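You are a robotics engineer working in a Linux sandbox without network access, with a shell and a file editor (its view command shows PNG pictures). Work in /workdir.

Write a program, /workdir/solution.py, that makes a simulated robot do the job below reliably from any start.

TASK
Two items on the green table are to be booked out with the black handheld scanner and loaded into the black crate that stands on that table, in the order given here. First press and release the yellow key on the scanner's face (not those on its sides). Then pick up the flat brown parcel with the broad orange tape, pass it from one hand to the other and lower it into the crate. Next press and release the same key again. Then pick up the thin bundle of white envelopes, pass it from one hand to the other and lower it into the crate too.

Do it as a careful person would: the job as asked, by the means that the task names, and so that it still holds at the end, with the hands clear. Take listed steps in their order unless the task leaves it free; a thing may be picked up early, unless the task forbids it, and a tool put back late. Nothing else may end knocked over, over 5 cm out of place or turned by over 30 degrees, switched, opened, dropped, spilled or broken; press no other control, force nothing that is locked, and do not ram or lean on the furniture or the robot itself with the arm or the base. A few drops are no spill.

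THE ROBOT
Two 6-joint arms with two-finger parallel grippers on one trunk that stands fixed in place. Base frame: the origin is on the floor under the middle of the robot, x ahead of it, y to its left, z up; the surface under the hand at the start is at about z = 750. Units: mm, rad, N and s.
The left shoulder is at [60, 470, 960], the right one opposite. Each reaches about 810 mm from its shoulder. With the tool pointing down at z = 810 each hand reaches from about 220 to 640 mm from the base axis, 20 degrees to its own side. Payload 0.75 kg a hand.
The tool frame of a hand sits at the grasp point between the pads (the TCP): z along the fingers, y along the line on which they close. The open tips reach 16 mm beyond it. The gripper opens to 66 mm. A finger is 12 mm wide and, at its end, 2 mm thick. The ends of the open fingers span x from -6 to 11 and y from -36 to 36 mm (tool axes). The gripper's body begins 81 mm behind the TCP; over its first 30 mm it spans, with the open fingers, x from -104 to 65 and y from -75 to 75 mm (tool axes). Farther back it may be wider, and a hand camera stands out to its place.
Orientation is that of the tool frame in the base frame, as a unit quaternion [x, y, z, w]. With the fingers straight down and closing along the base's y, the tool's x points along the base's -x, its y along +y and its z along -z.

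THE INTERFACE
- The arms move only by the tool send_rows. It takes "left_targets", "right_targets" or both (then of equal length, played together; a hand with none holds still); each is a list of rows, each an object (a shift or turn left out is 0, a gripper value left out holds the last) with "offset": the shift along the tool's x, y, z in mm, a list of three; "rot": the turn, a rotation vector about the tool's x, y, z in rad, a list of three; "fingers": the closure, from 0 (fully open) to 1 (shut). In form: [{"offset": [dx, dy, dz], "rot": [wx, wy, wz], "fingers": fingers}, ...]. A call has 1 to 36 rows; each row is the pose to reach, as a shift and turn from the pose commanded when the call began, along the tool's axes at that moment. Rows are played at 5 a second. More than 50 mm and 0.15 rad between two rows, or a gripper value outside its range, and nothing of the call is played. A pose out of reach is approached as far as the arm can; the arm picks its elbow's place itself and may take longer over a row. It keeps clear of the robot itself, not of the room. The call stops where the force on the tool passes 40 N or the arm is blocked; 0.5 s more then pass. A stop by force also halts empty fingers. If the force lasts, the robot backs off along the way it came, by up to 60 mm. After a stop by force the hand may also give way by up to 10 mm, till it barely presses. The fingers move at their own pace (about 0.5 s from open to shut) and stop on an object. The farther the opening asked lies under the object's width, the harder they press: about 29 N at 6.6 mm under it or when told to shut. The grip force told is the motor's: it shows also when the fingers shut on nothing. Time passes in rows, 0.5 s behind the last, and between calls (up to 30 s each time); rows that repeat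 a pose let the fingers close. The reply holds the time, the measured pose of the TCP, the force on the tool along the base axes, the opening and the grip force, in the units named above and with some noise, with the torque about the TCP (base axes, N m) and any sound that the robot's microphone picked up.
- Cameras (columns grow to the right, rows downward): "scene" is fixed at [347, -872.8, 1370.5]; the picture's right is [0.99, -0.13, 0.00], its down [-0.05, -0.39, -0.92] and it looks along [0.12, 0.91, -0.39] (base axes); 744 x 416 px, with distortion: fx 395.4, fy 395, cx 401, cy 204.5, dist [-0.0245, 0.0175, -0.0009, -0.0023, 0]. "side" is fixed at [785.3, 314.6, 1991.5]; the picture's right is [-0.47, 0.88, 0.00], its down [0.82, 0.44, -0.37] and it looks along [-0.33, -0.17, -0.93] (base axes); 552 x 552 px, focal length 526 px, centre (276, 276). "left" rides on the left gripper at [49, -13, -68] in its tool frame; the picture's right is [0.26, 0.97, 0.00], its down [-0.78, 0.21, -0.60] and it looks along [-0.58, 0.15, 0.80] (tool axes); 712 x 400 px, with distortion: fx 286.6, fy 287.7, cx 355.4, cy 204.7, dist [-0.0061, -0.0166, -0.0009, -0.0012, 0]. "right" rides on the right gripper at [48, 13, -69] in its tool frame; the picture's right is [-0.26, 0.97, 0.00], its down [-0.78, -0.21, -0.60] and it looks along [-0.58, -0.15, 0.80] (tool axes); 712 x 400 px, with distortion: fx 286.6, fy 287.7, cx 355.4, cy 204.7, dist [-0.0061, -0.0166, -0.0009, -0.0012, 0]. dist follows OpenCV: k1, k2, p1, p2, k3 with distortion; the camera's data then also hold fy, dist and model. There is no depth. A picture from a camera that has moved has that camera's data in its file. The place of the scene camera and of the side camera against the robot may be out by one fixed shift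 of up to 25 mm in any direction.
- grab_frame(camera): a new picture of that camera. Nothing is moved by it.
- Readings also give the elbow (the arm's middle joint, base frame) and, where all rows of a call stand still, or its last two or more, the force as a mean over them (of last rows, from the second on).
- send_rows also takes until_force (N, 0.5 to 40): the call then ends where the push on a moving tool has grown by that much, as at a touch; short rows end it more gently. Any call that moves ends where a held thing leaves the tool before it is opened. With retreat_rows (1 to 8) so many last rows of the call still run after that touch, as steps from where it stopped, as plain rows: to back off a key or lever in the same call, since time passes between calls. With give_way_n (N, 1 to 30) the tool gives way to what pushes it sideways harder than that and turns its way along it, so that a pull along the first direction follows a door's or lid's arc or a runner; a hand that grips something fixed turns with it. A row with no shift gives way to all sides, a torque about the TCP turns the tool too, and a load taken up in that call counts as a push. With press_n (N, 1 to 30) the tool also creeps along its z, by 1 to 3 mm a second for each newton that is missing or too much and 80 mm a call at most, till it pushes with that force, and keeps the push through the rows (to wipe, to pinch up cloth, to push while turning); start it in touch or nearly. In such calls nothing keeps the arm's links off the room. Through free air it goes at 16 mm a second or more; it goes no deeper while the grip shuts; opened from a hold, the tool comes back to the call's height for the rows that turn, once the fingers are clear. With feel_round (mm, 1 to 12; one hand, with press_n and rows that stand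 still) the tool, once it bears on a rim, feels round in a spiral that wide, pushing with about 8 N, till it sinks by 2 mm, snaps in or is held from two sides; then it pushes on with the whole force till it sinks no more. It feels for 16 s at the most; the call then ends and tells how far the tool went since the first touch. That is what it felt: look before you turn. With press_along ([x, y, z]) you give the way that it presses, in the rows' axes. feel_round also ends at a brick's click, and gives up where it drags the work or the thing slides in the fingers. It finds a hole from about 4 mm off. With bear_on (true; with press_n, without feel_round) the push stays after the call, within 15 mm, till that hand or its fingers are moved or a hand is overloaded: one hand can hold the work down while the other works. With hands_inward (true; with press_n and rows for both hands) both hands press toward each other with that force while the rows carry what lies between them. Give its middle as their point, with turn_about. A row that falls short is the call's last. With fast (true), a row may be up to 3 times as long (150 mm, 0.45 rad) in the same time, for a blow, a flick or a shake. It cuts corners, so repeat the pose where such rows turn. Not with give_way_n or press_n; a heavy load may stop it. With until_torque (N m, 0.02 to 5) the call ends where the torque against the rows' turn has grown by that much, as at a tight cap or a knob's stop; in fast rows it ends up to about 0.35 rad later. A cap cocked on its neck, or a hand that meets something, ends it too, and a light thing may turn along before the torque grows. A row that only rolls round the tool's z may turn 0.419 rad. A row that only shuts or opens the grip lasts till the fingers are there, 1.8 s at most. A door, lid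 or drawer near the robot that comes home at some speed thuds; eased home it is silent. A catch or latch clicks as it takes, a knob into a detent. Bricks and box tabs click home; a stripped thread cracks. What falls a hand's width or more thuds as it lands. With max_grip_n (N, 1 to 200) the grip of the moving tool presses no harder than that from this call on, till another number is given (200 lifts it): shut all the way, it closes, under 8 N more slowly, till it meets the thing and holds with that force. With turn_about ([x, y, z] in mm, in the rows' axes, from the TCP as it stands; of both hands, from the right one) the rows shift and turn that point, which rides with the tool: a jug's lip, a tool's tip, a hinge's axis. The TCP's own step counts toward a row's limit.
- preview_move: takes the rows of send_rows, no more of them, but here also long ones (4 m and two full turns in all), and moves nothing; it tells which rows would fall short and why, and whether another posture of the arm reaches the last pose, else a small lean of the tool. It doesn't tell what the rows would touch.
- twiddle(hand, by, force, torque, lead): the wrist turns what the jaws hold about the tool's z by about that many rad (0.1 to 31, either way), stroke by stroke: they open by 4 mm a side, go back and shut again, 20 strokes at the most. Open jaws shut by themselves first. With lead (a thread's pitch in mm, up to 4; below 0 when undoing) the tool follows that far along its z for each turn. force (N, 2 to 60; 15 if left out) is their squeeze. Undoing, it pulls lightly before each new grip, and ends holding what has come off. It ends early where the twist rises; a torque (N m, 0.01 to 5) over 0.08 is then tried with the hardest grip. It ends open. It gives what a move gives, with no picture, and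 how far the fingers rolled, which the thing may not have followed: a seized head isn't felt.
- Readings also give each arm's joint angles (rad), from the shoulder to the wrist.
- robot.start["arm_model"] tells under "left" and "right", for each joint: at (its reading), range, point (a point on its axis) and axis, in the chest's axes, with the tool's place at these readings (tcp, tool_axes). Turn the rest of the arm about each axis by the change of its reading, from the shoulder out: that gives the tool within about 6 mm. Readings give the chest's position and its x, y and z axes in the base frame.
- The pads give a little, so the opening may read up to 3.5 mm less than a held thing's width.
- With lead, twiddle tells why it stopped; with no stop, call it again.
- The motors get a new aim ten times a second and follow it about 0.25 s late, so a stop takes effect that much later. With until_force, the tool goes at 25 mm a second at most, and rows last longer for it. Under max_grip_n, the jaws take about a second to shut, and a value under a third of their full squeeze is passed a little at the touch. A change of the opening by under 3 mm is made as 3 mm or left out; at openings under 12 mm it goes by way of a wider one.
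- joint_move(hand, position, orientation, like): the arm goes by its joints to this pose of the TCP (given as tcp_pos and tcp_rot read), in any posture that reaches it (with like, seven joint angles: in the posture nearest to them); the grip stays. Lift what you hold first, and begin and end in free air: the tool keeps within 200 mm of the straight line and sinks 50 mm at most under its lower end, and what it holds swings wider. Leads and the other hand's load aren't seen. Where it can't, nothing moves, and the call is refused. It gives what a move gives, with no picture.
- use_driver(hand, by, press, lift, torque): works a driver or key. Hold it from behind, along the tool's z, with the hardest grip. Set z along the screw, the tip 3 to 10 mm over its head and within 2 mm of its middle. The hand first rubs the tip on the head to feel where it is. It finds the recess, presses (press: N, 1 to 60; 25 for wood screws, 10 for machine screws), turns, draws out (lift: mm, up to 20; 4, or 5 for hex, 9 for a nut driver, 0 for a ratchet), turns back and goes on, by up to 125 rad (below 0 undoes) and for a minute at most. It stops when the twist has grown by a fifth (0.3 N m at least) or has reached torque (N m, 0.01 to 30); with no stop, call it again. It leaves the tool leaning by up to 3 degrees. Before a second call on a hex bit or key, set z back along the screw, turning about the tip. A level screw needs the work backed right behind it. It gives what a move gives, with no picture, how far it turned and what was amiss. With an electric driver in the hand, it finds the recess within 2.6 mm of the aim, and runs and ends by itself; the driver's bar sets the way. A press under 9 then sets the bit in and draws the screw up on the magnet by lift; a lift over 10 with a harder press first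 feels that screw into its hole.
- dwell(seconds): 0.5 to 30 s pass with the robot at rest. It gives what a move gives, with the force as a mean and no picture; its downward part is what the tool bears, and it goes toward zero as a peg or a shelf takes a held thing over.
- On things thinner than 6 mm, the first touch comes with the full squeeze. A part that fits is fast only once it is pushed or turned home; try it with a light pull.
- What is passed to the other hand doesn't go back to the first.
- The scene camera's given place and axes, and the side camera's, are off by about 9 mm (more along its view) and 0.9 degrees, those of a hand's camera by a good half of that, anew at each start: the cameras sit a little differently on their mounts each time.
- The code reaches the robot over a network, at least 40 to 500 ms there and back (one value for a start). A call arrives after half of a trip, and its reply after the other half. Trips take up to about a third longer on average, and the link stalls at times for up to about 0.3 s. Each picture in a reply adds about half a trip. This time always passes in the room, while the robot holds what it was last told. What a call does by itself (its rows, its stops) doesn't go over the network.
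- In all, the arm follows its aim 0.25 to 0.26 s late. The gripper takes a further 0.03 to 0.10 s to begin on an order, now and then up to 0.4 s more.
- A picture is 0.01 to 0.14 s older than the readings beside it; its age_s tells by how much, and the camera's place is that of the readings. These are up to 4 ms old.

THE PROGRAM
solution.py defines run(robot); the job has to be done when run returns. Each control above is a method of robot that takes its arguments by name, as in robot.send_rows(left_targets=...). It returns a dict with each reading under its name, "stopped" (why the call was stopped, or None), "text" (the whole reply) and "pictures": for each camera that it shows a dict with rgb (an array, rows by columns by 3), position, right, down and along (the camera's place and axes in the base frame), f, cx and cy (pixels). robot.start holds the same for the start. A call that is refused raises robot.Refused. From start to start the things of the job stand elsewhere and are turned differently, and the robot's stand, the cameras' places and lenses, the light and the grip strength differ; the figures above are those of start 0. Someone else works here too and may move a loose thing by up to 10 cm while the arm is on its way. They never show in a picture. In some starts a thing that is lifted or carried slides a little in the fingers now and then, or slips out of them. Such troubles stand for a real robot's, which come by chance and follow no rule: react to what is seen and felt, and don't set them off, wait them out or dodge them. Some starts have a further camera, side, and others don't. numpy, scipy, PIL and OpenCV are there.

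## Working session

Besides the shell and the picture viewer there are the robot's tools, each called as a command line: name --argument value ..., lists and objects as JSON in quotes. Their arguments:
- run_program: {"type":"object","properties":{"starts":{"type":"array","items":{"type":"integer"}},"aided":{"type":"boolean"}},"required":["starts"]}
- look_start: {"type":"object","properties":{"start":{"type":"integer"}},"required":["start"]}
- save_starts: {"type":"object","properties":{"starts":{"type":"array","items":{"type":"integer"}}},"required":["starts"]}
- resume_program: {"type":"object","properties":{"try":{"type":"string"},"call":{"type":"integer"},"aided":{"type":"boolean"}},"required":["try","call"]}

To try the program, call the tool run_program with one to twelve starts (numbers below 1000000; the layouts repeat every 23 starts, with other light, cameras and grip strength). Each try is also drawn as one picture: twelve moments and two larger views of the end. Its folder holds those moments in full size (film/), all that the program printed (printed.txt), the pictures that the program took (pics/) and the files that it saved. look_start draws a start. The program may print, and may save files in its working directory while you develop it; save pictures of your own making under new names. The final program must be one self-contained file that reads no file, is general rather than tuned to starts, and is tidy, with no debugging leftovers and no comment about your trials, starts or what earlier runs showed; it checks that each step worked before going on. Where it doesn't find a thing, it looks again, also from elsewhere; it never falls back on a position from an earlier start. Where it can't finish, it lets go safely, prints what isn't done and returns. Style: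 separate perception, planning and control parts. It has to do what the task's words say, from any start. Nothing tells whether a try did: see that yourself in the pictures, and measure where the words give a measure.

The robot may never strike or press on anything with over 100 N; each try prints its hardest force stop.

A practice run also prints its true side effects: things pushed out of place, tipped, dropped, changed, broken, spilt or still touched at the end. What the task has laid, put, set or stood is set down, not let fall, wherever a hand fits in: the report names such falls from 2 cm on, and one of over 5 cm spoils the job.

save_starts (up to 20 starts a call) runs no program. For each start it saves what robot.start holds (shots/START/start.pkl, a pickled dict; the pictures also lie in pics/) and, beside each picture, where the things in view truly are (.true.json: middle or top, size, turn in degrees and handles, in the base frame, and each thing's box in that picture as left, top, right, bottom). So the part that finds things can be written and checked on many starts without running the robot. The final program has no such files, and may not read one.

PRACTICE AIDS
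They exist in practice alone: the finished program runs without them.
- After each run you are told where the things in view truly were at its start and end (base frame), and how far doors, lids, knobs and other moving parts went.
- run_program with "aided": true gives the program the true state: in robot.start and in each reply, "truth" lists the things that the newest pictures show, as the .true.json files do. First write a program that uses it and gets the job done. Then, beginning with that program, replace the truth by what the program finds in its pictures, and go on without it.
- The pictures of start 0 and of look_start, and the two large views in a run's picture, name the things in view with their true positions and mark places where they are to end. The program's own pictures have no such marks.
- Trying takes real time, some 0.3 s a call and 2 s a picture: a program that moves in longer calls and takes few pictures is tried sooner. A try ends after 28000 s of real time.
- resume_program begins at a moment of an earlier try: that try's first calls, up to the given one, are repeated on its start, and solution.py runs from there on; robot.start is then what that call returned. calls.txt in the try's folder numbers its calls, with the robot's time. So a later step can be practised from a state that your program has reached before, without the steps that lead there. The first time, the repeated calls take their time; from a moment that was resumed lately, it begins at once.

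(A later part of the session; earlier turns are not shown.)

```bash
cd /workdir/dev; cat src/e_control.py; cat devlog.py; cat pr.sh build.sh
```

```text
# ======================================================================================
# Control
# ======================================================================================

# A joint comes to rest off its aim: it sags under its load, and friction holds it short.
SAG_PER_TORQUE = np.array([0.0, 3.2, 1.8, 0.0, 0.0, 0.0]) / 1000
STICKING = np.array([4.0, 6.0, 6.0, 3.0, 5.0, 6.0]) / 1000
STICKING_PER_TORQUE = np.array([0.0, 2.2, 1.2, 6.0, 3.0, 0.0]) / 1000
ROW_SHIFT, ROW_TURN, ROWS_PER_CALL = 45.0, 0.135, 36


class Rig:
    """The link to the robot, with its newest readings."""

    def __init__(self, robot):
        self.robot = robot
        self.readings = robot.start
        self.left, self.right = Arm(self, "left"), Arm(self, "right")

    def call(self, control, **arguments):
        self.readings = getattr(self.robot, control)(**arguments)
        return self.readings


class Arm:
    """One arm, led through joint postures with its sag and friction allowed for."""

    def __init__(self, rig, side):
        self.rig, self.side = rig, side
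        self.aim = self.q
        self.adrift = True
        self.camera = HandCamera(side)
        self.camera.view(rig.readings["pictures"][side], *self.pose, self.width)

    def reading(self, name):
        return self.rig.readings[f"{self.side}_{name}"]

    @property
    def q(self):
        return np.delete(self.reading("joint angles"), 2)

    @property
    def pose(self):
        return forward(self.side, self.q)

    @property
    def width(self):
        return self.reading("width")

    def look(self):
        picture = self.rig.robot.grab_frame(camera=self.side)["pictures"][self.side]
        return self.camera.view(picture, *self.pose, self.width)

    def aims(self, path):
        """The aims under which the joints pass through the postures of path."""
        before, lag, aims = self.q, self.q - self.aim, []
        for q in path:
            torque = gravity_torque(self.side, q)
            sticking = STICKING + STICKING_PER_TORQUE * np.abs(torque)
            lag = np.where(np.abs(q - before) > 7e-4,
                           SAG_PER_TORQUE * torque - np.sign(q - before) * sticking, lag)
            aims.append(np.clip(q - lag, JOINT_MIN + 0.01, JOINT_MAX - 0.01))
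            before = q
        return aims

    def swing(self, q):
        """Goes to a posture by the joints, through free air."""
        aim, = self.aims([q])
        tcp, axes = forward(self.side, aim)
        self.rig.call("joint_move", hand=self.side, position=tcp.tolist(),
                      orientation=Rotation.from_matrix(axes).as_quat().tolist(),
                      like=np.insert(aim, 2, 0.0).tolist())
        self.aim, self.adrift = aim, False

    def follow(self, path, fingers=None, **guards):
        """Passes through the postures of path. Returns why it was stopped, or None."""
        aims, heard = [self.aim], []
        for aim in self.aims(path):
            (a, a_axes), (b, b_axes) = forward(self.side, aims[-1]), forward(self.side, aim)
            count = 1 + int(max(np.linalg.norm(b - a) / ROW_SHIFT,
                                np.linalg.norm(to_rotvec(a_axes.T @ b_axes)) / ROW_TURN))
            aims += list(np.linspace(aims[-1], aim, count + 1)[1:])
        for first in range(1, len(aims), ROWS_PER_CALL):
            part = np.array(aims[first - 1:first + ROWS_PER_CALL])
            tcp, axes = forward(self.side, part)
            rows = [{"offset": ((p - tcp[0]) @ axes[0]).tolist(), "rot": to_rotvec(axes[0].T @ r).tolist()}
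                    for p, r in zip(tcp[1:], axes[1:])]
            if fingers is not None:
                rows[0]["fingers"] = fingers
            stopped = self.rig.call("send_rows", **{f"{self.side}_targets": rows}, **guards)["stopped"]
            if stopped:
                passed = np.array([part[0]] + joint_path(part, 0.003))
                gaps = np.linalg.norm(forward(self.side, passed)[0] - self.pose[0], axis=-1)
                self.aim, self.adrift = passed[gaps.argmin()], True
                return stopped
            self.aim = part[-1]
        return None

    def travel(self, corners):
        """Goes through the corners of a route. Rows cannot tell a straight wrist which way to bend,
        so that stretch is crossed by the joints."""
        path = joint_path([self.q, *corners[1:]], 0.08)
        if self.adrift:
            self.swing(path[0])
        if self.q[4] * path[-1][4] < 0:
            bend = np.sign(self.q[4])
            before = [q for q in path if bend * q[4] > 0.3]
            path = [q for q in path if bend * q[4] < -0.3] or path[-1:]
            self.expect_free(self.follow(before))
            self.swing(path.pop(0))
        self.expect_free(self.follow(path))

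    def transit(self, goal, load=None):
        other = self.rig.left if self is self.rig.right else self.rig.right
        self.travel(plan_transit(self.side, self.q, goal, arm_boxes(other.side, other.q), load))

    def expect_free(self, stopped):
        if stopped:
            raise Missed(f"the {self.side} arm was stopped: {stopped}")

    def go(self, pose, step=30.0, **options):
        """Takes the tool straight to a pose, through free air."""
        self.expect_free(self.line(*pose, step=step, **options))

    def line(self, tcp, axes=None, step=25.0, **options):
        """Takes the tool straight to a pose. Returns why it was stopped, or None."""
        path = straight_path(self.side, self.q, np.asarray(tcp, float),
                             self.pose[1] if axes is None else axes, step)
        if path is None:
            raise Trouble(f"the {self.side} hand cannot reach {np.round(tcp)}")
        return self.follow(path, **options)

    def set_fingers(self, closure):
        self.rig.call("send_rows", **{f"{self.side}_targets": [{"fingers": closure}] * 2})


# ---- development only: logging proxy ----
import pickle, time, sys
np.set_printoptions(precision=1, suppress=True, linewidth=200)
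def _tag():
    f = sys._getframe(1); out = []
    while f:
        if isinstance(f.f_locals.get('self'), Job) and f.f_code.co_name not in ('do', 'track', 'follow', 'attempt'):
            out.append(f)
        f = f.f_back
    if not out: return 'start'
    th = [g.f_locals['thing'].name[4] for g in out if isinstance(g.f_locals.get('thing'), Thing)]
    return out[0].f_code.co_name + ('.' + th[0] if th else '')
class Logged:
    def __init__(s, robot):
        s.robot = robot; s.start = robot.start; s.Refused = robot.Refused; s.log = []; s.last = robot.start
        s.truth = {}; s.n = 0; s.see(robot.start); s.fits = []; s.calls = []
        for c, P in robot.start['pictures'].items(): s.keep(c, P, robot.start)
    def keep(s, c, P, r):
        P = dict(P); P['png'] = cv2.imencode('.png', P.pop('rgb'))[1]
        s.log.append((_tag(), c, P, {k: v for k, v in s.last.items() if k not in ('pictures', 'truth', 'text')}, r.get('truth'), dict(s.truth), []))
    def see(s, r):
        for t in r.get('truth') or []:
            o = s.truth.get(t['name'])
            if o and (np.linalg.norm(np.subtract(o['centre'], t['centre'])) > 2 or abs(o.get('yaw', 0) - t.get('yaw', 0)) > 1):
                print('      moved', t['name'][:12], o['centre'], '->', t['centre'], t.get('yaw'), t.get('tilt'), t.get('foot_top_z'))
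            s.truth[t['name']] = t
    def grab_frame(s, camera):
        s.n += 1
        r = s.robot.grab_frame(camera=camera); print(f'  [{s.n}] pic {len(s.log)} {_tag()} {camera}'); s.see(r); s.keep(camera, r['pictures'][camera], r); return r
    def __getattr__(s, name):
        def f(**kw):
            s.n += 1
            try: r = getattr(s.robot, name)(**kw)
            except s.Refused as e:
                print(f'[{s.n}] REFUSED', name, str(e)[:300]); raise
            s.last = r
            hands = [kw['hand']] if 'hand' in kw else [h for h in ('left', 'right') if h + '_targets' in kw] or ['left', 'right']
            ex = {k: str(v)[:260] for k, v in r.items() if not k.startswith(('left', 'right', 'chest', 'text', 'truth', 'pictures', 'clock', 'stopped in')) and v}
            for h in hands:
                print(f"[{s.n}] {r['clock']:.1f} {_tag()} {name[:5]} {h[0]} p={r[h+'_tcp_pos']} F={r[h+'_wrist_force']} w={r[h+'_width']}", ex or '')
            s.see(r); return r
        return f
    def save(s): pickle.dump(s.log, open('log.pkl', 'wb'))
_depth = [0]
def _wrap(name, fn):
    def g(view, *a, **k):
        _depth[0] += 1
        try: fit = fn(view, *a, **k)
        finally: _depth[0] -= 1
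        if _depth[0] == 0:
            out = CRATE_OUTLINE if name == 'search_crate' else getattr(a[0], 'outline', a[0])
            key = {id(PARCEL.outline): 'orange-taped parcel', id(BUNDLE.outline): 'bundle of envelopes', id(SCANNER.outline): 'front scan key', id(CRATE_OUTLINE): 'upper black crate'}.get(id(out))
            if key and fit is None: print('      FIT', name, key[:6], None)
            elif key:
                t = LOG.truth.get(key); prior = a[1] if name == 'fit_near' else None
                print('      FIT', name, key[:6], f'sup {fit.support:.2f} seen {fit.seen:.2f}', fit.centre, 'yaw', round(np.degrees(azimuth_of(fit.axes[:, 0]))), 'up', np.degrees(fit.axes[:2, 2]),
                      *(('d', fit.centre - prior.centre) if prior else ()), *(('err', fit.centre - t['centre']) if t else ()))
                LOG.log[-1][6].append((key, fit.centre, fit.axes, fit.support, fit.seen, prior and (prior.centre, prior.axes, a[2])))
        return fit
    return g
for _n in ('fit_near', 'search', 'search_crate'): globals()[_n] = _wrap(_n, globals()[_n])
def _show(name, fn):
    def g(*a, **k):
        r = fn(*a, **k)
        if name == 'plan_pick': print('      PLAN pick dip', np.degrees(r[0].dip), r[1] * 10)
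        if name == 'plan_set_down': print('      PLAN down rest', r.resting.centre, round(np.degrees(r.resting.yaw)), 'touch', r.touch[0], 'finish', r.finish[0], 'q', r.route[-1] * 10)
        if name == 'stood_on_table':
            t = LOG.truth.get('upper black crate')
            print('      CRATE', r.centre, round(np.degrees(r.yaw), 1), *(('err', r.centre[:2] - t['centre'][:2], round((np.degrees(r.yaw) - t['yaw'] + 90) % 180 - 90, 1)) if t else ()))
        return r
    return g
for _n in ('plan_pick', 'plan_set_down', 'stood_on_table'): globals()[_n] = _show(_n, globals()[_n])
_run = run
def run(robot):
    global LOG
    LOG = Logged(robot)
    try: _run(LOG)
    finally: LOG.save()
#!/bin/bash
# pr.sh run [grep pattern]
sed "s/, 'stops so far': '[^']*'//; s/{'stops so far': '[^']*'}//; s/ send_ / /; s/stopped in row/row/; s/the force on the tool changed by as much as was asked[^']*/TOUCH/" /workdir/runs/$1/printed.txt | grep -v '\] pic ' | grep -E "${2:-.}" | cut -c1-${3:-170}
#!/bin/bash
# build.sh [extra parts] -> /workdir/solution.py
cd /workdir/dev; cat src/[a-f]*.py "$@" > /workdir/solution.py
```

```bash
cd /workdir/dev; ./pr.sh 016_start0 'press_key|front' 230 | head -24; ./pr.sh 016_start3 'press_key|front' 230 | head -14
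```

```text
      FIT search front  sup 0.99 seen 0.85 [ 466.9 -161.8  777.6] yaw 93 up [0.1 0.3] err [  6.9 -22.8   7.6]
[8] 25.1 press_key r p=[441.4, -161.7, 944.0] F=[-14.1, -10.5, -1.5] w=66.1 
      FIT fit_near front  sup 1.00 seen 0.99 [ 461.2 -151.4  767.5] yaw 94 up [-0.5  2.5] d [ -5.7  10.4 -10.1] err [  1.2 -12.4  -2.5]
[10] 27.2 press_key r p=[441.4, -146.7, 852.7] F=[4.3, 0.1, 5.3] w=0.0 
      FIT fit_near front  sup 1.00 seen 0.99 [ 460.7 -145.1  768.9] yaw 94 up [-0.5  3.2] d [-0.5  6.3  1.5] err [ 0.7 -6.1 -1.1]
[12] 29.4 press_key r p=[464.5, -140.8, 816.2] F=[-14.1, -11.1, 3.1] w=0.0 
      FIT fit_near front  sup 1.00 seen 0.82 [ 460.5 -144.   769.2] yaw 94 up [-0.3  3.4] d [-0.2  1.1  0.3] err [ 0.5 -5.  -0.8]
[14] 35.7 press_key r p=[462.1, -144.3, 826.7] F=[0.2, 0.1, -8.4] w=0.0 {'heard': 'click'}
[15] 36.6 press_key joint r p=[464.0, -142.5, 829.4] F=[-0.2, 0.4, -4.9] w=0.0 
[17] 38.3 press_key r p=[434.6, -142.1, 937.9] F=[1.1, -0.3, -7.4] w=65.8 
[18] 40.4 press_key r p=[302.5, -167.7, 1161.2] F=[1.1, 0.5, -6.4] w=65.8 
      FIT search front  sup 0.99 seen 0.85 [ 466.6 -162.2  777. ] yaw 93 up [0.1 0.4] err [  6.6 -23.2   7. ]
[64] 125.2 press_key r p=[440.9, -160.2, 938.2] F=[-13.3, -9.9, -1.8] w=65.8 
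      FIT fit_near front  sup 1.00 seen 0.99 [ 462.4 -152.9  768.1] yaw 94 up [-0.5  2.6] d [-4.2  9.3 -8.9] err [  2.4 -13.9  -1.9]
[66] 126.9 press_key r p=[443.5, -145.8, 846.6] F=[2.1, 1.4, 5.0] w=0.0 
      FIT fit_near front  sup 1.00 seen 0.96 [ 461.6 -146.6  769.4] yaw 94 up [-0.4  3.2] d [-0.8  6.2  1.3] err [ 1.6 -7.6 -0.6]
[68] 128.9 press_key r p=[464.2, -141.4, 810.9] F=[-14.1, -11.3, 4.2] w=0.0 
      FIT fit_near front  sup 1.00 seen 0.76 [ 461.8 -145.4  769.4] yaw 94 up [-0.3  3.4] d [0.2 1.2 0.1] err [ 1.8 -6.4 -0.6]
[70] 134.7 press_key r p=[465.0, -144.7, 827.0] F=[1.0, 0.4, -8.6] w=0.0 {'heard': 'click'}
[71] 135.6 press_key joint r p=[468.7, -143.1, 830.1] F=[15.4, 13.2, -4.6] w=0.0 
[73] 137.3 press_key r p=[435.7, -143.6, 934.3] F=[1.6, -0.1, -7.3] w=65.8 
[74] 139.4 press_key r p=[301.8, -171.3, 1158.0] F=[1.4, 1.9, -7.6] w=65.8 
      FIT search front  sup 1.00 seen 0.99 [ 439.8 -180.5  774.5] yaw 88 up [ 0.7 -0.2] err [-20.2   8.5   4.5]
[8] 25.8 press_key r p=[416.9, -180.9, 941.3] F=[0.8, 1.6, 5.7] w=65.9 
      FIT fit_near front  sup 1.00 seen 0.89 [ 451.9 -183.7  773. ] yaw 87 up [ 1.7 -1.5] d [12.1 -3.1 -1.5] err [-8.1  5.3  3. ]
[10] 27.8 press_key r p=[438.8, -188.1, 859.6] F=[2.5, 2.6, 4.8] w=0.0 
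      FIT fit_near front  sup 1.00 seen 0.84 [ 455.8 -186.6  772.4] yaw 87 up [ 1.7 -2.1] d [ 3.8 -2.9 -0.6] err [-4.2  2.4  2.4]
[12] 30.1 press_key r p=[461.7, -188.8, 821.1] F=[-14.8, -10.5, 3.0] w=0.0 
      FIT fit_near front  sup 1.00 seen 0.79 [ 457.5 -187.   772.4] yaw 87 up [ 1.6 -2.3] d [ 1.7 -0.4  0.1] err [-2.5  2.   2.4]
[14] 37.0 press_key r p=[460.8, -191.3, 830.5] F=[2.9, 1.8, -8.4] w=0.0 {'heard': 'click, click, click'}
[15] 38.1 press_key joint r p=[462.6, -189.8, 831.5] F=[1.9, 1.7, -5.3] w=0.0 
[17] 40.0 press_key r p=[431.9, -186.0, 936.0] F=[-0.1, -0.8, -7.6] w=65.9 
[18] 42.1 press_key r p=[300.7, -166.9, 1154.9] F=[-8.0, -11.5, -11.5] w=65.9 
      FIT search front  sup 1.00 seen 0.99 [ 438.8 -180.7  774.4] yaw 89 up [ 0.7 -0.2] err [-21.2   8.3   4.4]
[64] 130.7 press_key r p=[416.9, -182.7, 935.9] F=[1.0, 1.6, 4.4] w=65.5 
      FIT fit_near front  sup 1.00 seen 0.88 [ 451.7 -184.9  773. ] yaw 87 up [ 1.8 -1.5] d [12.9 -4.3 -1.4] err [-8.3  4.1  3. ]
```

```bash
cd /workdir/dev; cat src/a_geometry.py src/b_kinematics.py src/c2_things.py src/c3_crate.py
```

```text
"""Books a parcel and a bundle of envelopes out with a scanner and loads them into a crate.

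The right hand presses the key and picks each item up by its overhanging end. The left hand
takes it by the other end, sets its foot on the crate's floor and guides it over.
Lengths are in mm and angles in rad, in the robot's base frame unless noted.
"""
from dataclasses import dataclass, replace
from itertools import product

import cv2
import numpy as np
from scipy.spatial.transform import Rotation

# ======================================================================================
# Geometry
# ======================================================================================

UP = np.array([0.0, 0.0, 1.0])
TABLE_Z = 750.0


class Trouble(Exception):
    """A step did not work and cannot be put right."""


class Missed(Trouble):
    """One try at a step did not work."""


def unit(v):
    v = np.asarray(v, float)
    return v / np.linalg.norm(v, axis=-1, keepdims=True)


def turn(axis, angle):
    """Rotation matrices about the x (0), y (1) or z (2) axis, for one angle or an array."""
    angle = np.asarray(angle, float)
    i, j = (axis + 1) % 3, (axis + 2) % 3
    m = np.zeros(angle.shape + (3, 3))
    m[..., axis, axis] = 1.0
    m[..., i, i] = m[..., j, j] = np.cos(angle)
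    m[..., j, i] = np.sin(angle)
    m[..., i, j] = -m[..., j, i]
    return m


def from_rotvec(v):
    return Rotation.from_rotvec(v).as_matrix()


def to_rotvec(m):
    return Rotation.from_matrix(m).as_rotvec()


def heading(azimuth):
    return np.stack([np.cos(azimuth), np.sin(azimuth), np.zeros_like(azimuth, float)], -1)


def azimuth_of(v):
    return float(np.arctan2(v[1], v[0]))


def tool_axes(z, y):
    """The orientation with the fingers along z that closes as nearly as it can along y."""
    z = unit(z)
    x = unit(np.cross(y, z))
    return np.stack([x, np.cross(z, x), z], -1)


def flat_hand(azimuth, dip, upper=1.0):
    """Jaws one above the other, pointing along azimuth and dip below the horizontal.

    upper is the sign of the tool's y on the side of the upper finger."""
    dip = np.asarray(dip, float)[..., None]
    return tool_axes(heading(azimuth) * np.cos(dip) - UP * np.sin(dip), upper * UP)


def hanging_hand(azimuth=0.0):
    """Fingers straight down, the hand's camera looking out along azimuth."""
    return turn(2, azimuth) @ np.diag([-1.0, 1.0, -1.0])


@dataclass
class Box:
    """A cuboid: its middle, its axes (as columns) and its size along them."""
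    centre: np.ndarray
    axes: np.ndarray
    size: np.ndarray

    def world(self, points):
        return self.centre + np.asarray(points, float) @ self.axes.T

    def local(self, points):
        return (np.asarray(points, float) - self.centre) @ self.axes

    def distance(self, points):
        """Signed distance of points from the surface, negative inside."""
        out = np.abs(self.local(points)) - self.size / 2
        return np.linalg.norm(np.maximum(out, 0), axis=-1) + np.minimum(out.max(-1), 0)

    @property
    def yaw(self):
        return azimuth_of(self.axes[:, 0])

    @property
    def top(self):
        return self.centre[2] + np.abs(self.axes[2]) @ self.size / 2


def level_box(centre, yaw, size):
    return Box(np.array(centre, float), turn(2, yaw), np.array(size, float))


# ======================================================================================
# The arms: kinematics and shape
# ======================================================================================

SHOULDER = {"left": np.array([60.0, 470.0, 960.0]), "right": np.array([60.0, -470.0, 960.0])}
MIRROR = {"left": -1.0, "right": 1.0}
UPPER_ARM = np.array([59.55, 0.0, 300.0])
FOREARM = 300.0
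HAND = 199.7
JOINT_MIN = np.array([-3.054, -1.815, 0.035, -3.054, -1.832, -3.054])
JOINT_MAX = np.array([3.054, 1.221, 3.106, 3.054, 2.199, 3.054])
OPENING = 66.0
TIP = 16.0

# Balls (x, y, z, radius in tool axes) that cover wrist, motor, rail, cameras and open fingers.
HAND_BALLS = np.array([
    [0, 0, -200, 33], [0, 0, -165, 33], [0, 0, -130, 33],
    [0, -42, -92, 30], [0, 0, -92, 30], [0, 42, -92, 30],
    [-80, 0, -122, 30], [-45, 0, -120, 22], [50, 0, -74, 20],
    [0, -48, -55, 20], [0, 48, -55, 20], [0, -41, -22, 13], [0, 41, -22, 13],
    [2, -35, 10, 7], [2, 35, 10, 7]], float)
FOREARM_RADIUS = 26.0


def links(side, q):
    """Elbow, wrist, TCP and the frames of the six links, for joint angles of shape (..., 6)."""
    q = np.asarray(q, float)
    m = MIRROR[side]
    frames = [turn(2, m * q[..., 0])]
    for k, (axis, sign) in enumerate(((1, 1), (1, 1), (2, m), (1, 1), (2, m)), start=1):
        frames.append(frames[-1] @ turn(axis, sign * q[..., k]))
    elbow = SHOULDER[side] + frames[1] @ UPPER_ARM
    wrist = elbow + FOREARM * frames[2][..., 2]
    return elbow, wrist, wrist + HAND * frames[5][..., 2], frames


def forward(side, q):
    _, _, tcp, frames = links(side, q)
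    return tcp, frames[5]


def inverse(side, tcp, axes, bend=1.0):
    """Joint angles with the elbow up and the wrist bent to the given sign; NaN out of reach."""
    m = MIRROR[side]
    w = tcp - HAND * axes[..., 2] - SHOULDER[side]
    upper = np.linalg.norm(UPPER_ARM)
    lean = np.arctan2(UPPER_ARM[0], UPPER_ARM[2])
    cos_fold = ((w * w).sum(-1) - upper ** 2 - FOREARM ** 2) / (2 * upper * FOREARM)
    fold = np.arccos(np.where(np.abs(cos_fold) < 1, cos_fold, np.nan))
    waist = np.arctan2(w[..., 1], w[..., 0])
    rise = np.arctan2(np.hypot(w[..., 0], w[..., 1]), w[..., 2])
    shoulder = rise - lean - np.arctan2(FOREARM * np.sin(fold), upper + FOREARM * np.cos(fold))
    rest = np.swapaxes(turn(2, waist) @ turn(1, shoulder + fold + lean), -1, -2) @ axes
    q = np.stack([m * waist, shoulder, fold + lean,
                  m * np.arctan2(bend * rest[..., 1, 2], bend * rest[..., 0, 2]),
                  bend * np.arccos(np.clip(rest[..., 2, 2], -1, 1)),
                  m * np.arctan2(bend * rest[..., 2, 1], -bend * rest[..., 2, 0])], -1)
    return np.where((joint_room(q) > 0)[..., None], q, np.nan)


def joint_room(q):
    """How far the joint nearest to an end of its range is from it."""
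    return np.minimum(q - JOINT_MIN, JOINT_MAX - q).min(-1)


def nearest_posture(side, tcp, axes, like):
    """The joint angles for a pose that are nearest to like, or None."""
    options = [q for q in (inverse(side, tcp, axes, bend) for bend in (1.0, -1.0))
               if not np.isnan(q[0])]
    return min(options, key=lambda q: np.abs(q - like).sum(), default=None)


def arm_balls(side, q, load=None):
    """Centres (..., n, 3) and radii (n) of balls that cover forearm, hand and load."""
    elbow, wrist, tcp, frames = links(side, q)
    tool = HAND_BALLS if load is None else np.vstack([HAND_BALLS, load])
    share = np.linspace(0.0, 0.92, 13)[:, None]
    forearm = elbow[..., None, :] * (1 - share) + wrist[..., None, :] * share
    hand = tcp[..., None, :] + tool[:, :3] @ np.swapaxes(frames[5], -1, -2)
    return (np.concatenate([forearm, hand], -2),
            np.concatenate([np.full(len(share), FOREARM_RADIUS), tool[:, 3]]))


def arm_boxes(side, q):
    """Boxes that cover forearm and hand."""
    elbow, wrist, tcp, frames = links(side, q)
    return [Box((elbow + wrist) / 2, frames[2], np.array([70, 70, FOREARM + 60])),
            Box(tcp + frames[5] @ [-20, 0, -92], frames[5], np.array([180.0, 150, 216]))]


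def gravity_torque(side, q):
    """The torque (N m) that the arm's own weight puts on each joint."""
    elbow, wrist, tcp, frames = links(side, q)
    m = MIRROR[side]
    along = frames[2][:, 2]
    masses = [(0.79, SHOULDER[side] + frames[1] @ [20, 0, 226], 1), (0.32, elbow + 106 * along, 2),
              (0.41, elbow + 251 * along, 3), (0.115, wrist + 47 * frames[5][:, 2], 4),
              (0.6, tcp + frames[5] @ [-15, 0, -95], 5)]
    joints = [(m * UP, SHOULDER[side]), (frames[0][:, 1], SHOULDER[side]), (frames[0][:, 1], elbow),
              (m * along, elbow), (frames[3][:, 1], wrist), (m * frames[5][:, 2], wrist)]
    return np.array([sum(axis @ np.cross(place - origin, -9.81e-3 * mass * UP)
                         for mass, place, link in masses if link >= joint)
                     for joint, (axis, origin) in enumerate(joints)])




# ======================================================================================
# Perception: the hand's cameras and the things of the job
# ======================================================================================

def finger_rim(side, width, sign):
    """Four points, in tool axes, round the tip of one finger as its hand's camera sees it."""
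    lower = -4.2 if sign == MIRROR[side] else -8.3
    rim = np.array([[16.0, 10, -14], [8.7, 0, TIP], [-1.5, 0, TIP], [lower, 0, -14]])
    return (rim + [0, width / 2, 0]) * [1, sign, 1]


class HandCamera:
    """A hand's camera. Where the open fingertips show tells how it sits on its mount."""

    def __init__(self, side):
        self.side = side
        self.shift = np.zeros(3)
        self.backdrops = []
        self.fingers = joined(edge(a, b, UP, (1, 0, -1), GREY, 2.0)
                              for rim in (finger_rim(side, OPENING, sign) for sign in (1, -1))
                              for a, b in zip(rim, rim[1:]))

    def calibrate(self, view, tcp, axes):
        """Fits the fingers in the mean of the pictures so far, where the room is blurred out."""
        self.backdrops.append(view.light.copy())
        mean = replace(view, light=np.mean(self.backdrops, 0),
                       position=(view.position - tcp) @ axes, axes=axes.T @ view.axes)
        fit = fit_near(mean, self.fingers, Box(np.zeros(3), np.eye(3), None), [4.5] * 3 + [0.001] * 3, tries=3)
        if fit.support > 0.55:
            self.shift = -fit.centre

    def view(self, picture, tcp, axes, width):
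        view = View.of(picture)
        if width > OPENING - 2 and len(self.backdrops) < 8:
            self.calibrate(view, tcp, axes)
        view.position = view.position + axes @ self.shift
        hidden = np.zeros(view.rgb.shape[:2], np.uint8)
        for sign in (1, -1):
            rim = view.project(tcp + finger_rim(self.side, width, sign) @ axes.T)
            rim[[0, 3]] = rim[[1, 2]] + 1500 * unit(rim[[0, 3]] - rim[[1, 2]])
            cv2.fillPoly(hidden, [np.round(rim).astype(np.int32)], 1)
        view.light[cv2.dilate(hidden, np.ones((9, 9), np.uint8)) > 0] = np.nan
        return view


@dataclass
class Thing:
    """A thing's looks: x runs along its length and z out of its upper face.

    Its mark is the spot where a channel stands out, with that spot's radius and how far along x
    and y its middle may seem to lie from there. depth is how far in from an end it is held."""
    name: str
    size: np.ndarray
    outline: Outline
    mark: np.ndarray
    mark_channel: np.ndarray
    mark_radius: float
    mark_play: tuple
    depth: float = 0.0


def parcel_model():
    size, tape = np.array([204.0, 108.0, 31.0]), 26.0
    x, _, z = size / 2
    edges = [silhouette(size, WARM, 7)]
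    for end in (1, -1):
        for y in (tape, -tape):
            inward = (0, -np.sign(y), 0)
            edges.append(edge((end * tape, y, z), (end * x, y, z), inward, UP, WARM, 5))
            edges.append(edge((end * x, y, z), (end * x, y, -z), inward, (end, 0, 0), WARM, 4))
    return Thing("the parcel", size, joined(edges), z * UP, WARM, 45.0, (40, 10), depth=28.0)


def bundle_model():
    size = np.array([221.0, 111.0, 14.0])
    stamp = np.array([87.5, 32.5, 7.0])
    outline = silhouette(size, BLUE, 7) + patch(stamp, 13, 12.5, WARM, 4)
    return Thing("the envelopes", size, outline, stamp, ROSY, 13.0, (2, 2), depth=22.0)


def scanner_model():
    """Its origin is the middle of the yellow key's top."""
    screen = np.array([60.7, 0.0, -0.4])
    outline = patch(screen, 50.9, 29.5, BLUE, 5) + patch(np.zeros(3), 5.6, 12.1, RED, 3)
    return Thing("the scanner", np.array([160.0, 80.0, 21.0]), outline, screen, -WARM, 35.0, (15, 5))


PARCEL, BUNDLE, SCANNER = parcel_model(), bundle_model(), scanner_model()
WORK_ZONE = level_box((520, -150, TABLE_Z + 85), 0.0, (720, 900, 190))


def mark_rays(view, thing, zone, count=5):
    """The rays to those spots in a zone that look most like the thing's mark."""
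    colour = view.light @ thing.mark_channel / view.light.mean(-1)
    known = np.isfinite(colour).astype(np.float32)
    colour = np.nan_to_num(colour)

    def blurred(sigma):
        return cv2.GaussianBlur(colour, (0, 0), sigma) / (cv2.GaussianBlur(known, (0, 0), sigma) + 1e-3)

    sigma = 0.5 * thing.mark_radius * view.matrix[0, 0] / (view.position[2] - TABLE_Z)
    contrast = (blurred(sigma) - blurred(3 * sigma)) * known
    window = np.ones((2 * int(sigma) + 1,) * 2, np.uint8)
    rows, columns = np.nonzero((contrast == cv2.dilate(contrast, window)) & (contrast > 0.02))
    rays = (view.ray((columns[k], rows[k])) for k in np.argsort(-contrast[rows, columns]))
    return [ray for ray in rays if ray[2] < 0 and zone.distance(view.point_at(ray, zone.centre[2])) < 0][:count]


def search(view, thing, zone):
    """The best fit of a thing that lies face up anywhere in a zone, or None."""
    random = np.random.default_rng(0)
    sparse = thing.outline.part(slice(None, None, 2))
    guesses = []
    for ray in mark_rays(view, thing, zone):
        count = 3000
        heights = zone.centre[2] + zone.size[2] * random.uniform(-0.5, 0.5, (count, 1))
        axes = turn(2, random.uniform(0, 2 * np.pi, count))
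        marks = thing.mark + random.standard_normal((count, 3)) * [*thing.mark_play, 0]
        centres = view.point_at(ray, heights) - (axes @ marks[..., None])[..., 0]
        score = match(view, sparse, centres, axes, 6)
        guesses += [(score[k], Box(centres[k], axes[k], thing.size)) for k in np.argsort(-score)[:2]]
    fits = [fit_near(view, thing.outline, guess, [10, 10, 15, 0.04, 0.04, 0.08], tries=1)
            for _, guess in sorted(guesses, key=lambda guess: -guess[0])[:5]]
    return max(fits, key=Fit.merit, default=None)


CRATE_SIZE = np.array([482.0, 338.0, 302.0])
CRATE_OUTLINE = silhouette(CRATE_SIZE, GREY, 14, sign=-1)


def black_and_vivid(view):
    """A grey view in which the crate is one flat, dark shape and all that is bright or coloured
    stands out from it."""
    light = np.nan_to_num(view.light)
    vivid = 2.5 * light.max(-1) - 1.5 * light.min(-1)
    vivid = cv2.morphologyEx(vivid, cv2.MORPH_OPEN, cv2.getStructuringElement(cv2.MORPH_ELLIPSE, (11, 11)))
    room = vivid[np.isfinite(view.light[..., 0])]
    black = 1.5 * np.percentile(room, 6)
    vivid = np.clip(vivid, black, 2.5 * black)[..., None]
    return replace(view, light=np.where(np.isnan(view.light), np.nan, vivid))


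def search_crate(view):
    """The best fit of the crate, standing anywhere on the left half of the table."""
    view = black_and_vivid(view)
    sparse = CRATE_OUTLINE.part(slice(None, None, 3))
    centres = np.array([[x, y, TABLE_Z + CRATE_SIZE[2] / 2]
                        for x in range(380, 820, 15) for y in range(20, 520, 15)])
    guesses = []
    for yaw in np.radians(np.arange(0, 180, 5)):
        score = match(view, sparse, centres, np.tile(turn(2, yaw), (len(centres), 1, 1)), 9)
        guesses.append((score.max(), level_box(centres[score.argmax()], yaw, CRATE_SIZE)))
    fits = [fit_near(view, CRATE_OUTLINE, guess, [20, 20, 10, 0.035, 0.035, 0.06], tries=1)
            for _, guess in sorted(guesses, key=lambda guess: -guess[0])[:4]]
    return max(fits, key=Fit.merit)


def stood_on_table(fit, pivot):
    return level_box([*fit.levelled(pivot)[:2], TABLE_Z + CRATE_SIZE[2] / 2], azimuth_of(fit.axes[:, 0]), CRATE_SIZE)
```

```bash
cd /workdir/dev; cat src/d_planning.py
```

```text
# ======================================================================================
# Planning
# ======================================================================================

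CRATE_WALL = 14.0
CRATE_FLOOR = 6.0
RIM_MARGIN = 24.0
ROUTE_MARGIN = 40.0
LEAST_BEND = 0.35
PINCH_DIPS = ((0.0, 38.0), (0.17, 0.0), (0.3, 0.0))
CAMERA_AT, CAMERA_FREE = np.array([49.0, -13.0, -68.0]), unit([-0.38, 0.1, 0.92])
TABLE = level_box((600, 0, TABLE_Z - 50), 0.0, (1200, 2000, 100))
CLUTTER = level_box((750, 0, TABLE_Z), 0.0, (1100, 2000, 620))


def crate_walls(crate):
    length, width, height = crate.size
    walls = []
    for sign in (-1, 1):
        walls.append(Box(crate.world([sign * (length - CRATE_WALL) / 2, 0, 0]), crate.axes,
                         np.array([CRATE_WALL, width, height])))
        walls.append(Box(crate.world([0, sign * (width - CRATE_WALL) / 2, 0]), crate.axes,
                         np.array([length, CRATE_WALL, height])))
    return walls


def crate_floor(crate):
    return crate.centre[2] - crate.size[2] / 2 + CRATE_FLOOR


def room_in_crate(crate, points):
    """How far points are inside the crate's walls, seen from above."""
    return (crate.size[:2] / 2 - CRATE_WALL - np.abs(crate.local(points)[..., :2])).min(-1)


def load_balls(size, depth):
    """Balls, in tool axes, that cover an item which is held depth deep by one end."""
    length, width, thickness = size
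    radius = thickness / 2 + 3
    return np.array([[x, 0.0, z, radius]
                     for x in np.linspace(-1, 1, 3) * (width / 2 - thickness / 2 + 3)
                     for z in np.linspace(30, length - depth - thickness / 2 + 3, 5)])


def clearance(side, q, obstacles, load=None):
    """The least gap between the arm, with its load, and the obstacles; -99 for no posture."""
    centres, radii = arm_balls(side, q, load)
    gap = np.min([box.distance(centres) for box in obstacles], 0) - radii
    return np.nan_to_num(gap.min(-1), nan=-99.0)


def joint_path(corners, step=0.1):
    """Postures at most step apart along straight joint-space legs, without the first corner."""
    path = []
    for a, b in zip(corners, corners[1:]):
        count = max(1, int(np.ceil(np.abs(b - a).max() / step)))
        path += list(np.linspace(a, b, count + 1)[1:])
    return path


def straight_path(side, q, tcp, axes, step=25.0):
    """Postures that take the tool from posture q straight to a pose, or None."""
    start, start_axes = forward(side, q)
    shift, swing = tcp - start, to_rotvec(start_axes.T @ axes)
    count = int(max(1, np.ceil(np.linalg.norm(shift) / step), np.ceil(np.linalg.norm(swing) / 0.1)))
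    path = []
    for share in np.linspace(0, 1, count + 1)[1:]:
        ahead = nearest_posture(side, start + share * shift, start_axes @ from_rotvec(share * swing), q)
        if ahead is None or np.abs(ahead - q).max() > 0.6:
            return None
        path.append(ahead)
        q = ahead
    return path


def path_through(side, q, poses):
    """Postures that take the tool from posture q straight from pose to pose, or None."""
    path = [q]
    for pose in poses:
        leg = straight_path(side, path[-1], *pose)
        if leg is None:
            return None
        path += leg


def plan_route(side, corners, obstacles, load=None):
    """Bends a joint-space route, ends fixed, away from the obstacles by a cross-entropy search.

    Returns its corners and its least clearance."""
    corners = np.array(corners)
    bend = np.sign(corners[[0, -1], 4]).mean()
    share = np.linspace(0, 1, 15)[1:, None]

    def postures(routes):
        legs = routes[:, :-1, None] * (1 - share) + routes[:, 1:, None] * share
        return legs.reshape(len(routes), -1, 6)

    def cost(routes):
        q = postures(routes)
        tight = np.maximum(ROUTE_MARGIN - clearance(side, q, obstacles, load), 0)
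        cramped = np.maximum(0.1 - joint_room(q), 0) + np.maximum(LEAST_BEND - bend * q[..., 4], 0) * abs(bend)
        on_edge = 0 if load is None else (forward(side, q)[1][..., 2, 0] ** 2).mean(1)
        length = (np.diff(routes, axis=1) ** 2).sum((1, 2))
        return (tight ** 3).sum(1) / 100 + 3000 * cramped.sum(1) + 300 * on_edge + 20 * length

    random = np.random.default_rng(0)
    mean, spread = corners[1:-1], np.tile([0.12, 0.12, 0.15, 0.3, 0.25, 0.3], (len(corners) - 2, 1))
    best = corners
    for _ in range(12):
        routes = np.tile(best, (60, 1, 1))
        routes[1:, 1:-1] = mean + spread * random.standard_normal(routes[1:, 1:-1].shape)
        elite = routes[np.argsort(cost(routes))[:10]]
        best, mean = elite[0], elite[:, 1:-1].mean(0)
        spread = 0.5 * spread + 0.5 * elite[:, 1:-1].std(0)
    return list(best), clearance(side, np.array(joint_path(best, 0.03)), obstacles, load).min()


def plan_transit(side, start, goal, other_arm, load=None):
    """The corners of a route between two raised postures that stays over all that is on the table."""
    obstacles = [CLUTTER] + other_arm
    direct = np.array([start] + joint_path([start, goal]))
    if (clearance(side, direct, obstacles, load).min() > ROUTE_MARGIN / 2
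            and (start[4] * goal[4] < 0 or np.abs(direct[:, 4]).min() > LEAST_BEND)):
        return [start, goal]
    return plan_route(side, np.linspace(start, goal, 4), obstacles, load)[0]


@dataclass
class Pinch:
    """How a hand takes a flat item by one end, with one finger above it and one below.

    The hand points along the item, most nearly toward an azimuth and dipping by dip. upper is as
    for flat_hand. It comes down from, and goes up to, retreat behind that end."""
    thing: Thing
    item: Box
    toward: float
    upper: float
    dip: float = 0.0
    retreat: float = 0.0

    def pose(self, back, high, dip):
        """A pose back from the pinch and high over it, and so far aside that the camera sees the item."""
        along, _, up = self.item.axes.T
        along, up = along * np.sign(along @ heading(self.toward)), up * np.sign(up[2])
        axes = tool_axes(along * np.cos(dip) - up * np.sin(dip), self.upper * up)
        back += self.thing.size[0] / 2 - self.thing.depth
        return self.item.centre - back * along + high * up + 0.15 * min(high, 110) * axes[:, 0], axes

    def overhead(self):
        return self.pose(self.retreat, CLUTTER.top + 110 - self.item.centre[2], 0.5)

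    def near(self):
        return self.pose(80, 110, 0.35)

    def lined_up(self, back):
        tcp, axes = self.pose(0, 0, self.dip)
        return tcp - back * axes[:, 2], axes

    def lifted(self):
        return self.pose(0, 50, 0.0)

    def carried(self):
        return self.pose(self.retreat, CLUTTER.top + 120 - self.item.centre[2], 0.0)


def plan_pick(start, thing, item, obstacles):
    """The flattest pinch that the right arm can make, and the overhead posture to begin it from."""
    for (dip, margin), toward, retreat in product(PINCH_DIPS, np.radians([45, 225]), (110, 50, -10, -70)):
        pinch = Pinch(thing, item, toward, 1.0, dip, retreat)
        overheads = [inverse("right", *pinch.overhead(), bend) for bend in (1.0, -1.0)]
        for overhead in sorted((q for q in overheads if not np.isnan(q[0])), key=lambda q: np.abs(q - start).sum()):
            path = path_through("right", overhead, [pinch.near(), pinch.lined_up(65), pinch.lined_up(0),
                                                    pinch.lifted(), pinch.carried()])
            if (path is not None and joint_room(path).min() > 0.12 and np.abs(path[:, [3, 5]]).max() < 2.6
                    and np.abs(path[:, 4]).min() > 0.2 and clearance("right", path, obstacles).min() > margin):
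                return pinch, overhead
    raise Trouble(f"the right hand cannot get at an end of {thing.name}")


@dataclass
class SetDown:
    """How the left hand sets an item's foot on the crate's floor and guides it over."""
    route: list
    touch: tuple
    finish: tuple
    clear: tuple
    resting: Box


def set_down_poses(foot, azimuth, height, size, depth, upper):
    """The poses at which the foot touches and at which the lower fingertip, height above the
    floor, lets go of the other end."""
    length, _, thickness = size
    ahead = heading(azimuth)
    slope = np.arcsin(height / length)
    first = flat_hand(azimuth, np.radians(55), upper)
    last = flat_hand(azimuth, slope + np.radians(48), upper)
    touch = foot - (length - depth) * first[..., 2] + upper * thickness / 2 * first[..., 1]
    tip = foot - (length * np.cos(slope) + 12) * ahead + height * UP
    return (touch, first), (tip - TIP * last[..., 2] + upper * OPENING / 2 * last[..., 1], last)


def set_down_options(crate, size, depth, contents):
    """Ways to set an item down, best first: (foot, azimuth, height of letting go, upper)."""
    length, width, thickness = size
    walls = crate_walls(crate)
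    half = crate.size[:2] / 2
    grid = np.stack(np.meshgrid(np.arange(-half[0], half[0], 16.0), np.arange(-half[1], half[1], 16.0),
                                np.radians(np.arange(0, 360, 10.0))), -1).reshape(-1, 3)
    foot = crate.world(grid * [1, 1, 0])
    foot[:, 2] = crate_floor(crate)
    azimuth = grid[:, 2] + crate.yaw
    ahead, across = heading(azimuth), heading(azimuth + np.pi / 2)
    room = np.min([room_in_crate(crate, foot + a * ahead + b * across)
                   for a in (thickness, -length) for b in (-width / 2, width / 2)], 0)
    support = np.zeros(len(foot))
    for other in contents:
        gaps = np.array([other.distance((foot + b * across) * [1, 1, 0] + other.centre[2] * UP)
                         for b in np.linspace(-1, 1, 5) * width / 2])
        inside = np.min(other.size[:2] / 2 - np.abs(other.local(foot)[:, :2]), -1)
        support = np.where(inside > 30, other.top - crate_floor(crate), support)
        room = np.where((inside > 30) | (gaps.min(0) > 30), room, -1)
    keep = room > 22
    foot, azimuth, room, support = foot[keep], azimuth[keep], room[keep], support[keep]
    foot[:, 2] += support
    options = []
    for upper in (-1.0, 1.0):
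        touch, _ = set_down_poses(foot, azimuth, 50.0, size, depth, upper)
        gap = posture_quality(inverse("left", *touch), walls)
        waiting = np.flatnonzero(gap > RIM_MARGIN)
        for height in np.arange(12.0, 0.8 * length, 12.0):
            _, finish = set_down_poses(foot[waiting], azimuth[waiting], height, size, depth, upper)
            q = inverse("left", *finish)
            least = np.minimum(gap[waiting], posture_quality(q, walls))
            done = least > RIM_MARGIN
            if contents:
                done &= clearance("left", q, contents) > 8
            for k, g in zip(waiting[done], least[done]):
                penalty = (height - 2 * min(g, 45) - 0.5 * min(room[k], 50) + support[k]
                           + (25 if upper > 0 else 0))
                options.append((penalty, foot[k], azimuth[k], height, upper))
            waiting = waiting[~done]
    return [option[1:] for option in sorted(options, key=lambda option: option[0])]


def posture_quality(q, obstacles):
    """The left arm's clearance, or -99 where a joint is near its end or the wrist is straight."""
    good = (joint_room(q) > 0.12) & (q[..., 4] > LEAST_BEND + 0.1) & (q[..., 2] > 0.6)
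    return np.where(good, clearance("left", q, obstacles), -99.0)


def over_crate(crate, like):
    """A posture of the left arm, wrist high, that points into the crate and is rolled like like."""
    wrist = SHOULDER["left"] + 310 * heading(-like[0]) + 450 * UP
    aim = unit(crate.centre + crate.size[2] / 2 * UP - wrist)
    axes = tool_axes(aim, forward("left", like)[1][:, 1])
    q = inverse("left", wrist + HAND * aim, axes)
    return q if np.abs(q - like).max() < 2 else np.array([like[0], 0.0, 1.0, 0.0, 1.6, like[5]])


def plan_look_into(crate, spot, start):
    """A posture of the left arm, not far from start, whose camera sees a spot on the crate's floor."""
    random = np.random.default_rng(0)
    q = start + random.standard_normal((4000, 6)) * [0.3, 0.3, 0.3, 0.5, 0.4, 0.6]
    tcp, axes = forward("left", q)
    camera = tcp + axes @ CAMERA_AT
    sight = unit(spot - camera)
    off_centre = np.linalg.norm(sight - axes @ CAMERA_FREE, axis=-1)
    at_rim = camera + sight * ((crate.top - camera[:, 2]) / sight[:, 2])[:, None]
    cost = (8 * off_centre + np.maximum(110 - room_in_crate(crate, at_rim), 0) / 25 + np.abs(q - start).mean(-1)
            + np.maximum(ROUTE_MARGIN - posture_quality(q, [CLUTTER]), 0))
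    return q[cost.argmin()]


def plan_set_down(start, crate, size, depth, contents, outside):
    """The best way of setting the item down to which a clear route leads from posture start."""
    obstacles = crate_walls(crate) + outside
    load = load_balls(size, depth)
    tried = []
    for foot, azimuth, height, upper in set_down_options(crate, size, depth, contents):
        if any(u == upper and np.cos(a - azimuth) > 0.95 and np.linalg.norm(f - foot) < 50
               for f, a, u in tried):
            continue
        tried.append((foot, azimuth, upper))
        if len(tried) > 12:
            break
        touch, finish = set_down_poses(foot, azimuth, height, size, depth, upper)
        clear = (finish[0] + 45 * UP - 20 * finish[1][:, 2], finish[1])
        above = inverse("left", touch[0] + 45 * UP, touch[1])
        guide = straight_path("left", inverse("left", *touch), *finish)
        leave = guide and straight_path("left", guide[-1], *clear)
        if (np.isnan(above[0]) or not leave
                or clearance("left", np.array(guide + leave), obstacles).min() < RIM_MARGIN - 5):
            continue
        entry = over_crate(crate, above)
        raised = np.concatenate([[start[0]], entry[1:3], (2 * start[3:] + entry[3:]) / 3])
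        route, gap = plan_route("left", [start, raised, entry, above], obstacles, load)
        if gap > RIM_MARGIN - 4:
            resting = level_box(foot - size[0] / 2 * heading(azimuth) + size[2] / 2 * UP, azimuth, size)
            return SetDown(route, touch, finish, clear, resting)
    raise Trouble("there is no clear way into the crate")
```

```bash
cd /workdir/runs; ls; ls 016_start0; for s in 0 1 2 3 4 5 7 8; do echo "start $s: $(grep -a "press_key send" 016_start$s/printed.txt | grep -aE "heard|stopped" | sed "s/.*p=//; s/'stops so far.*//" | cut -c1-150 | tr '\n' '|')"; done; grep -rl "on the way" . | head
```

```text
003_start0
004_start0
005_start6
006_start6
007_start6
008_start6
009_start6
010_start6
011_start6
012_start6
013_start1
013_start4
014_start1
014_start4
015_start1
015_start2
016_start0
016_start1
016_start2
016_start3
016_start4
016_start5
016_start7
016_start8
calls.txt
film
film.png
log.pkl
pics
printed.txt
solution.py
start 0: [462.1, -144.3, 826.7] F=[0.2, 0.1, -8.4] w=0.0 {'heard': 'click'}|[465.0, -144.7, 827.0] F=[1.0, 0.4, -8.6] w=0.0 {'heard': 'click'}|
start 1: [414.6, -98.3, 830.1] F=[-1.3, -2.9, -8.0] w=0.0 {'heard': 'click, click'}|[412.0, -99.7, 829.7] F=[-3.1, -1.9, -8.3] w=0.0 {'heard': 'click, click, click'}|
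start 2: [462.0, -194.9, 828.7] F=[-0.6, 0.8, -8.7] w=0.0 {'heard': 'click, click'}|[459.5, -196.2, 828.3] F=[0.0, -0.4, -9.5] w=0.0 {'heard': 'click, click, click, click'}|
start 3: [460.8, -191.3, 830.5] F=[2.9, 1.8, -8.4] w=0.0 {'heard': 'click, click, click'}|[459.1, -191.2, 830.3] F=[-1.5, -0.6, -8.5] w=0.0 {'heard': 'click, click'}|
start 4: [418.1, -190.9, 849.1] F=[-1.4, -1.3, -8.6] w=0.0 {'heard': 'click, click'}|[418.0, -187.2, 850.4] F=[-2.1, -1.4, -9.6] w=0.0 {'heard': 'click'}|
start 5: [419.3, -185.4, 849.9] F=[-1.4, -0.4, -9.2] w=0.0 {'heard': 'click'}|[418.0, -185.3, 849.1] F=[-1.6, -0.7, -7.9] w=0.0 {'heard': 'click'}|
start 7: [419.4, -189.5, 848.6] F=[-0.7, -0.2, -8.5] w=0.0 {'heard': 'click'}|[416.4, -189.8, 849.3] F=[0.8, 0.9, -8.4] w=0.0 {'heard': 'click'}|
start 8: [412.7, -141.6, 829.7] F=[-1.8, -1.1, -8.2] w=0.0 {'heard': 'click, click, click'}|[411.6, -143.0, 829.0] F=[-1.7, -1.3, -8.1] w=0.0 {'heard': 'click, click'}|
```

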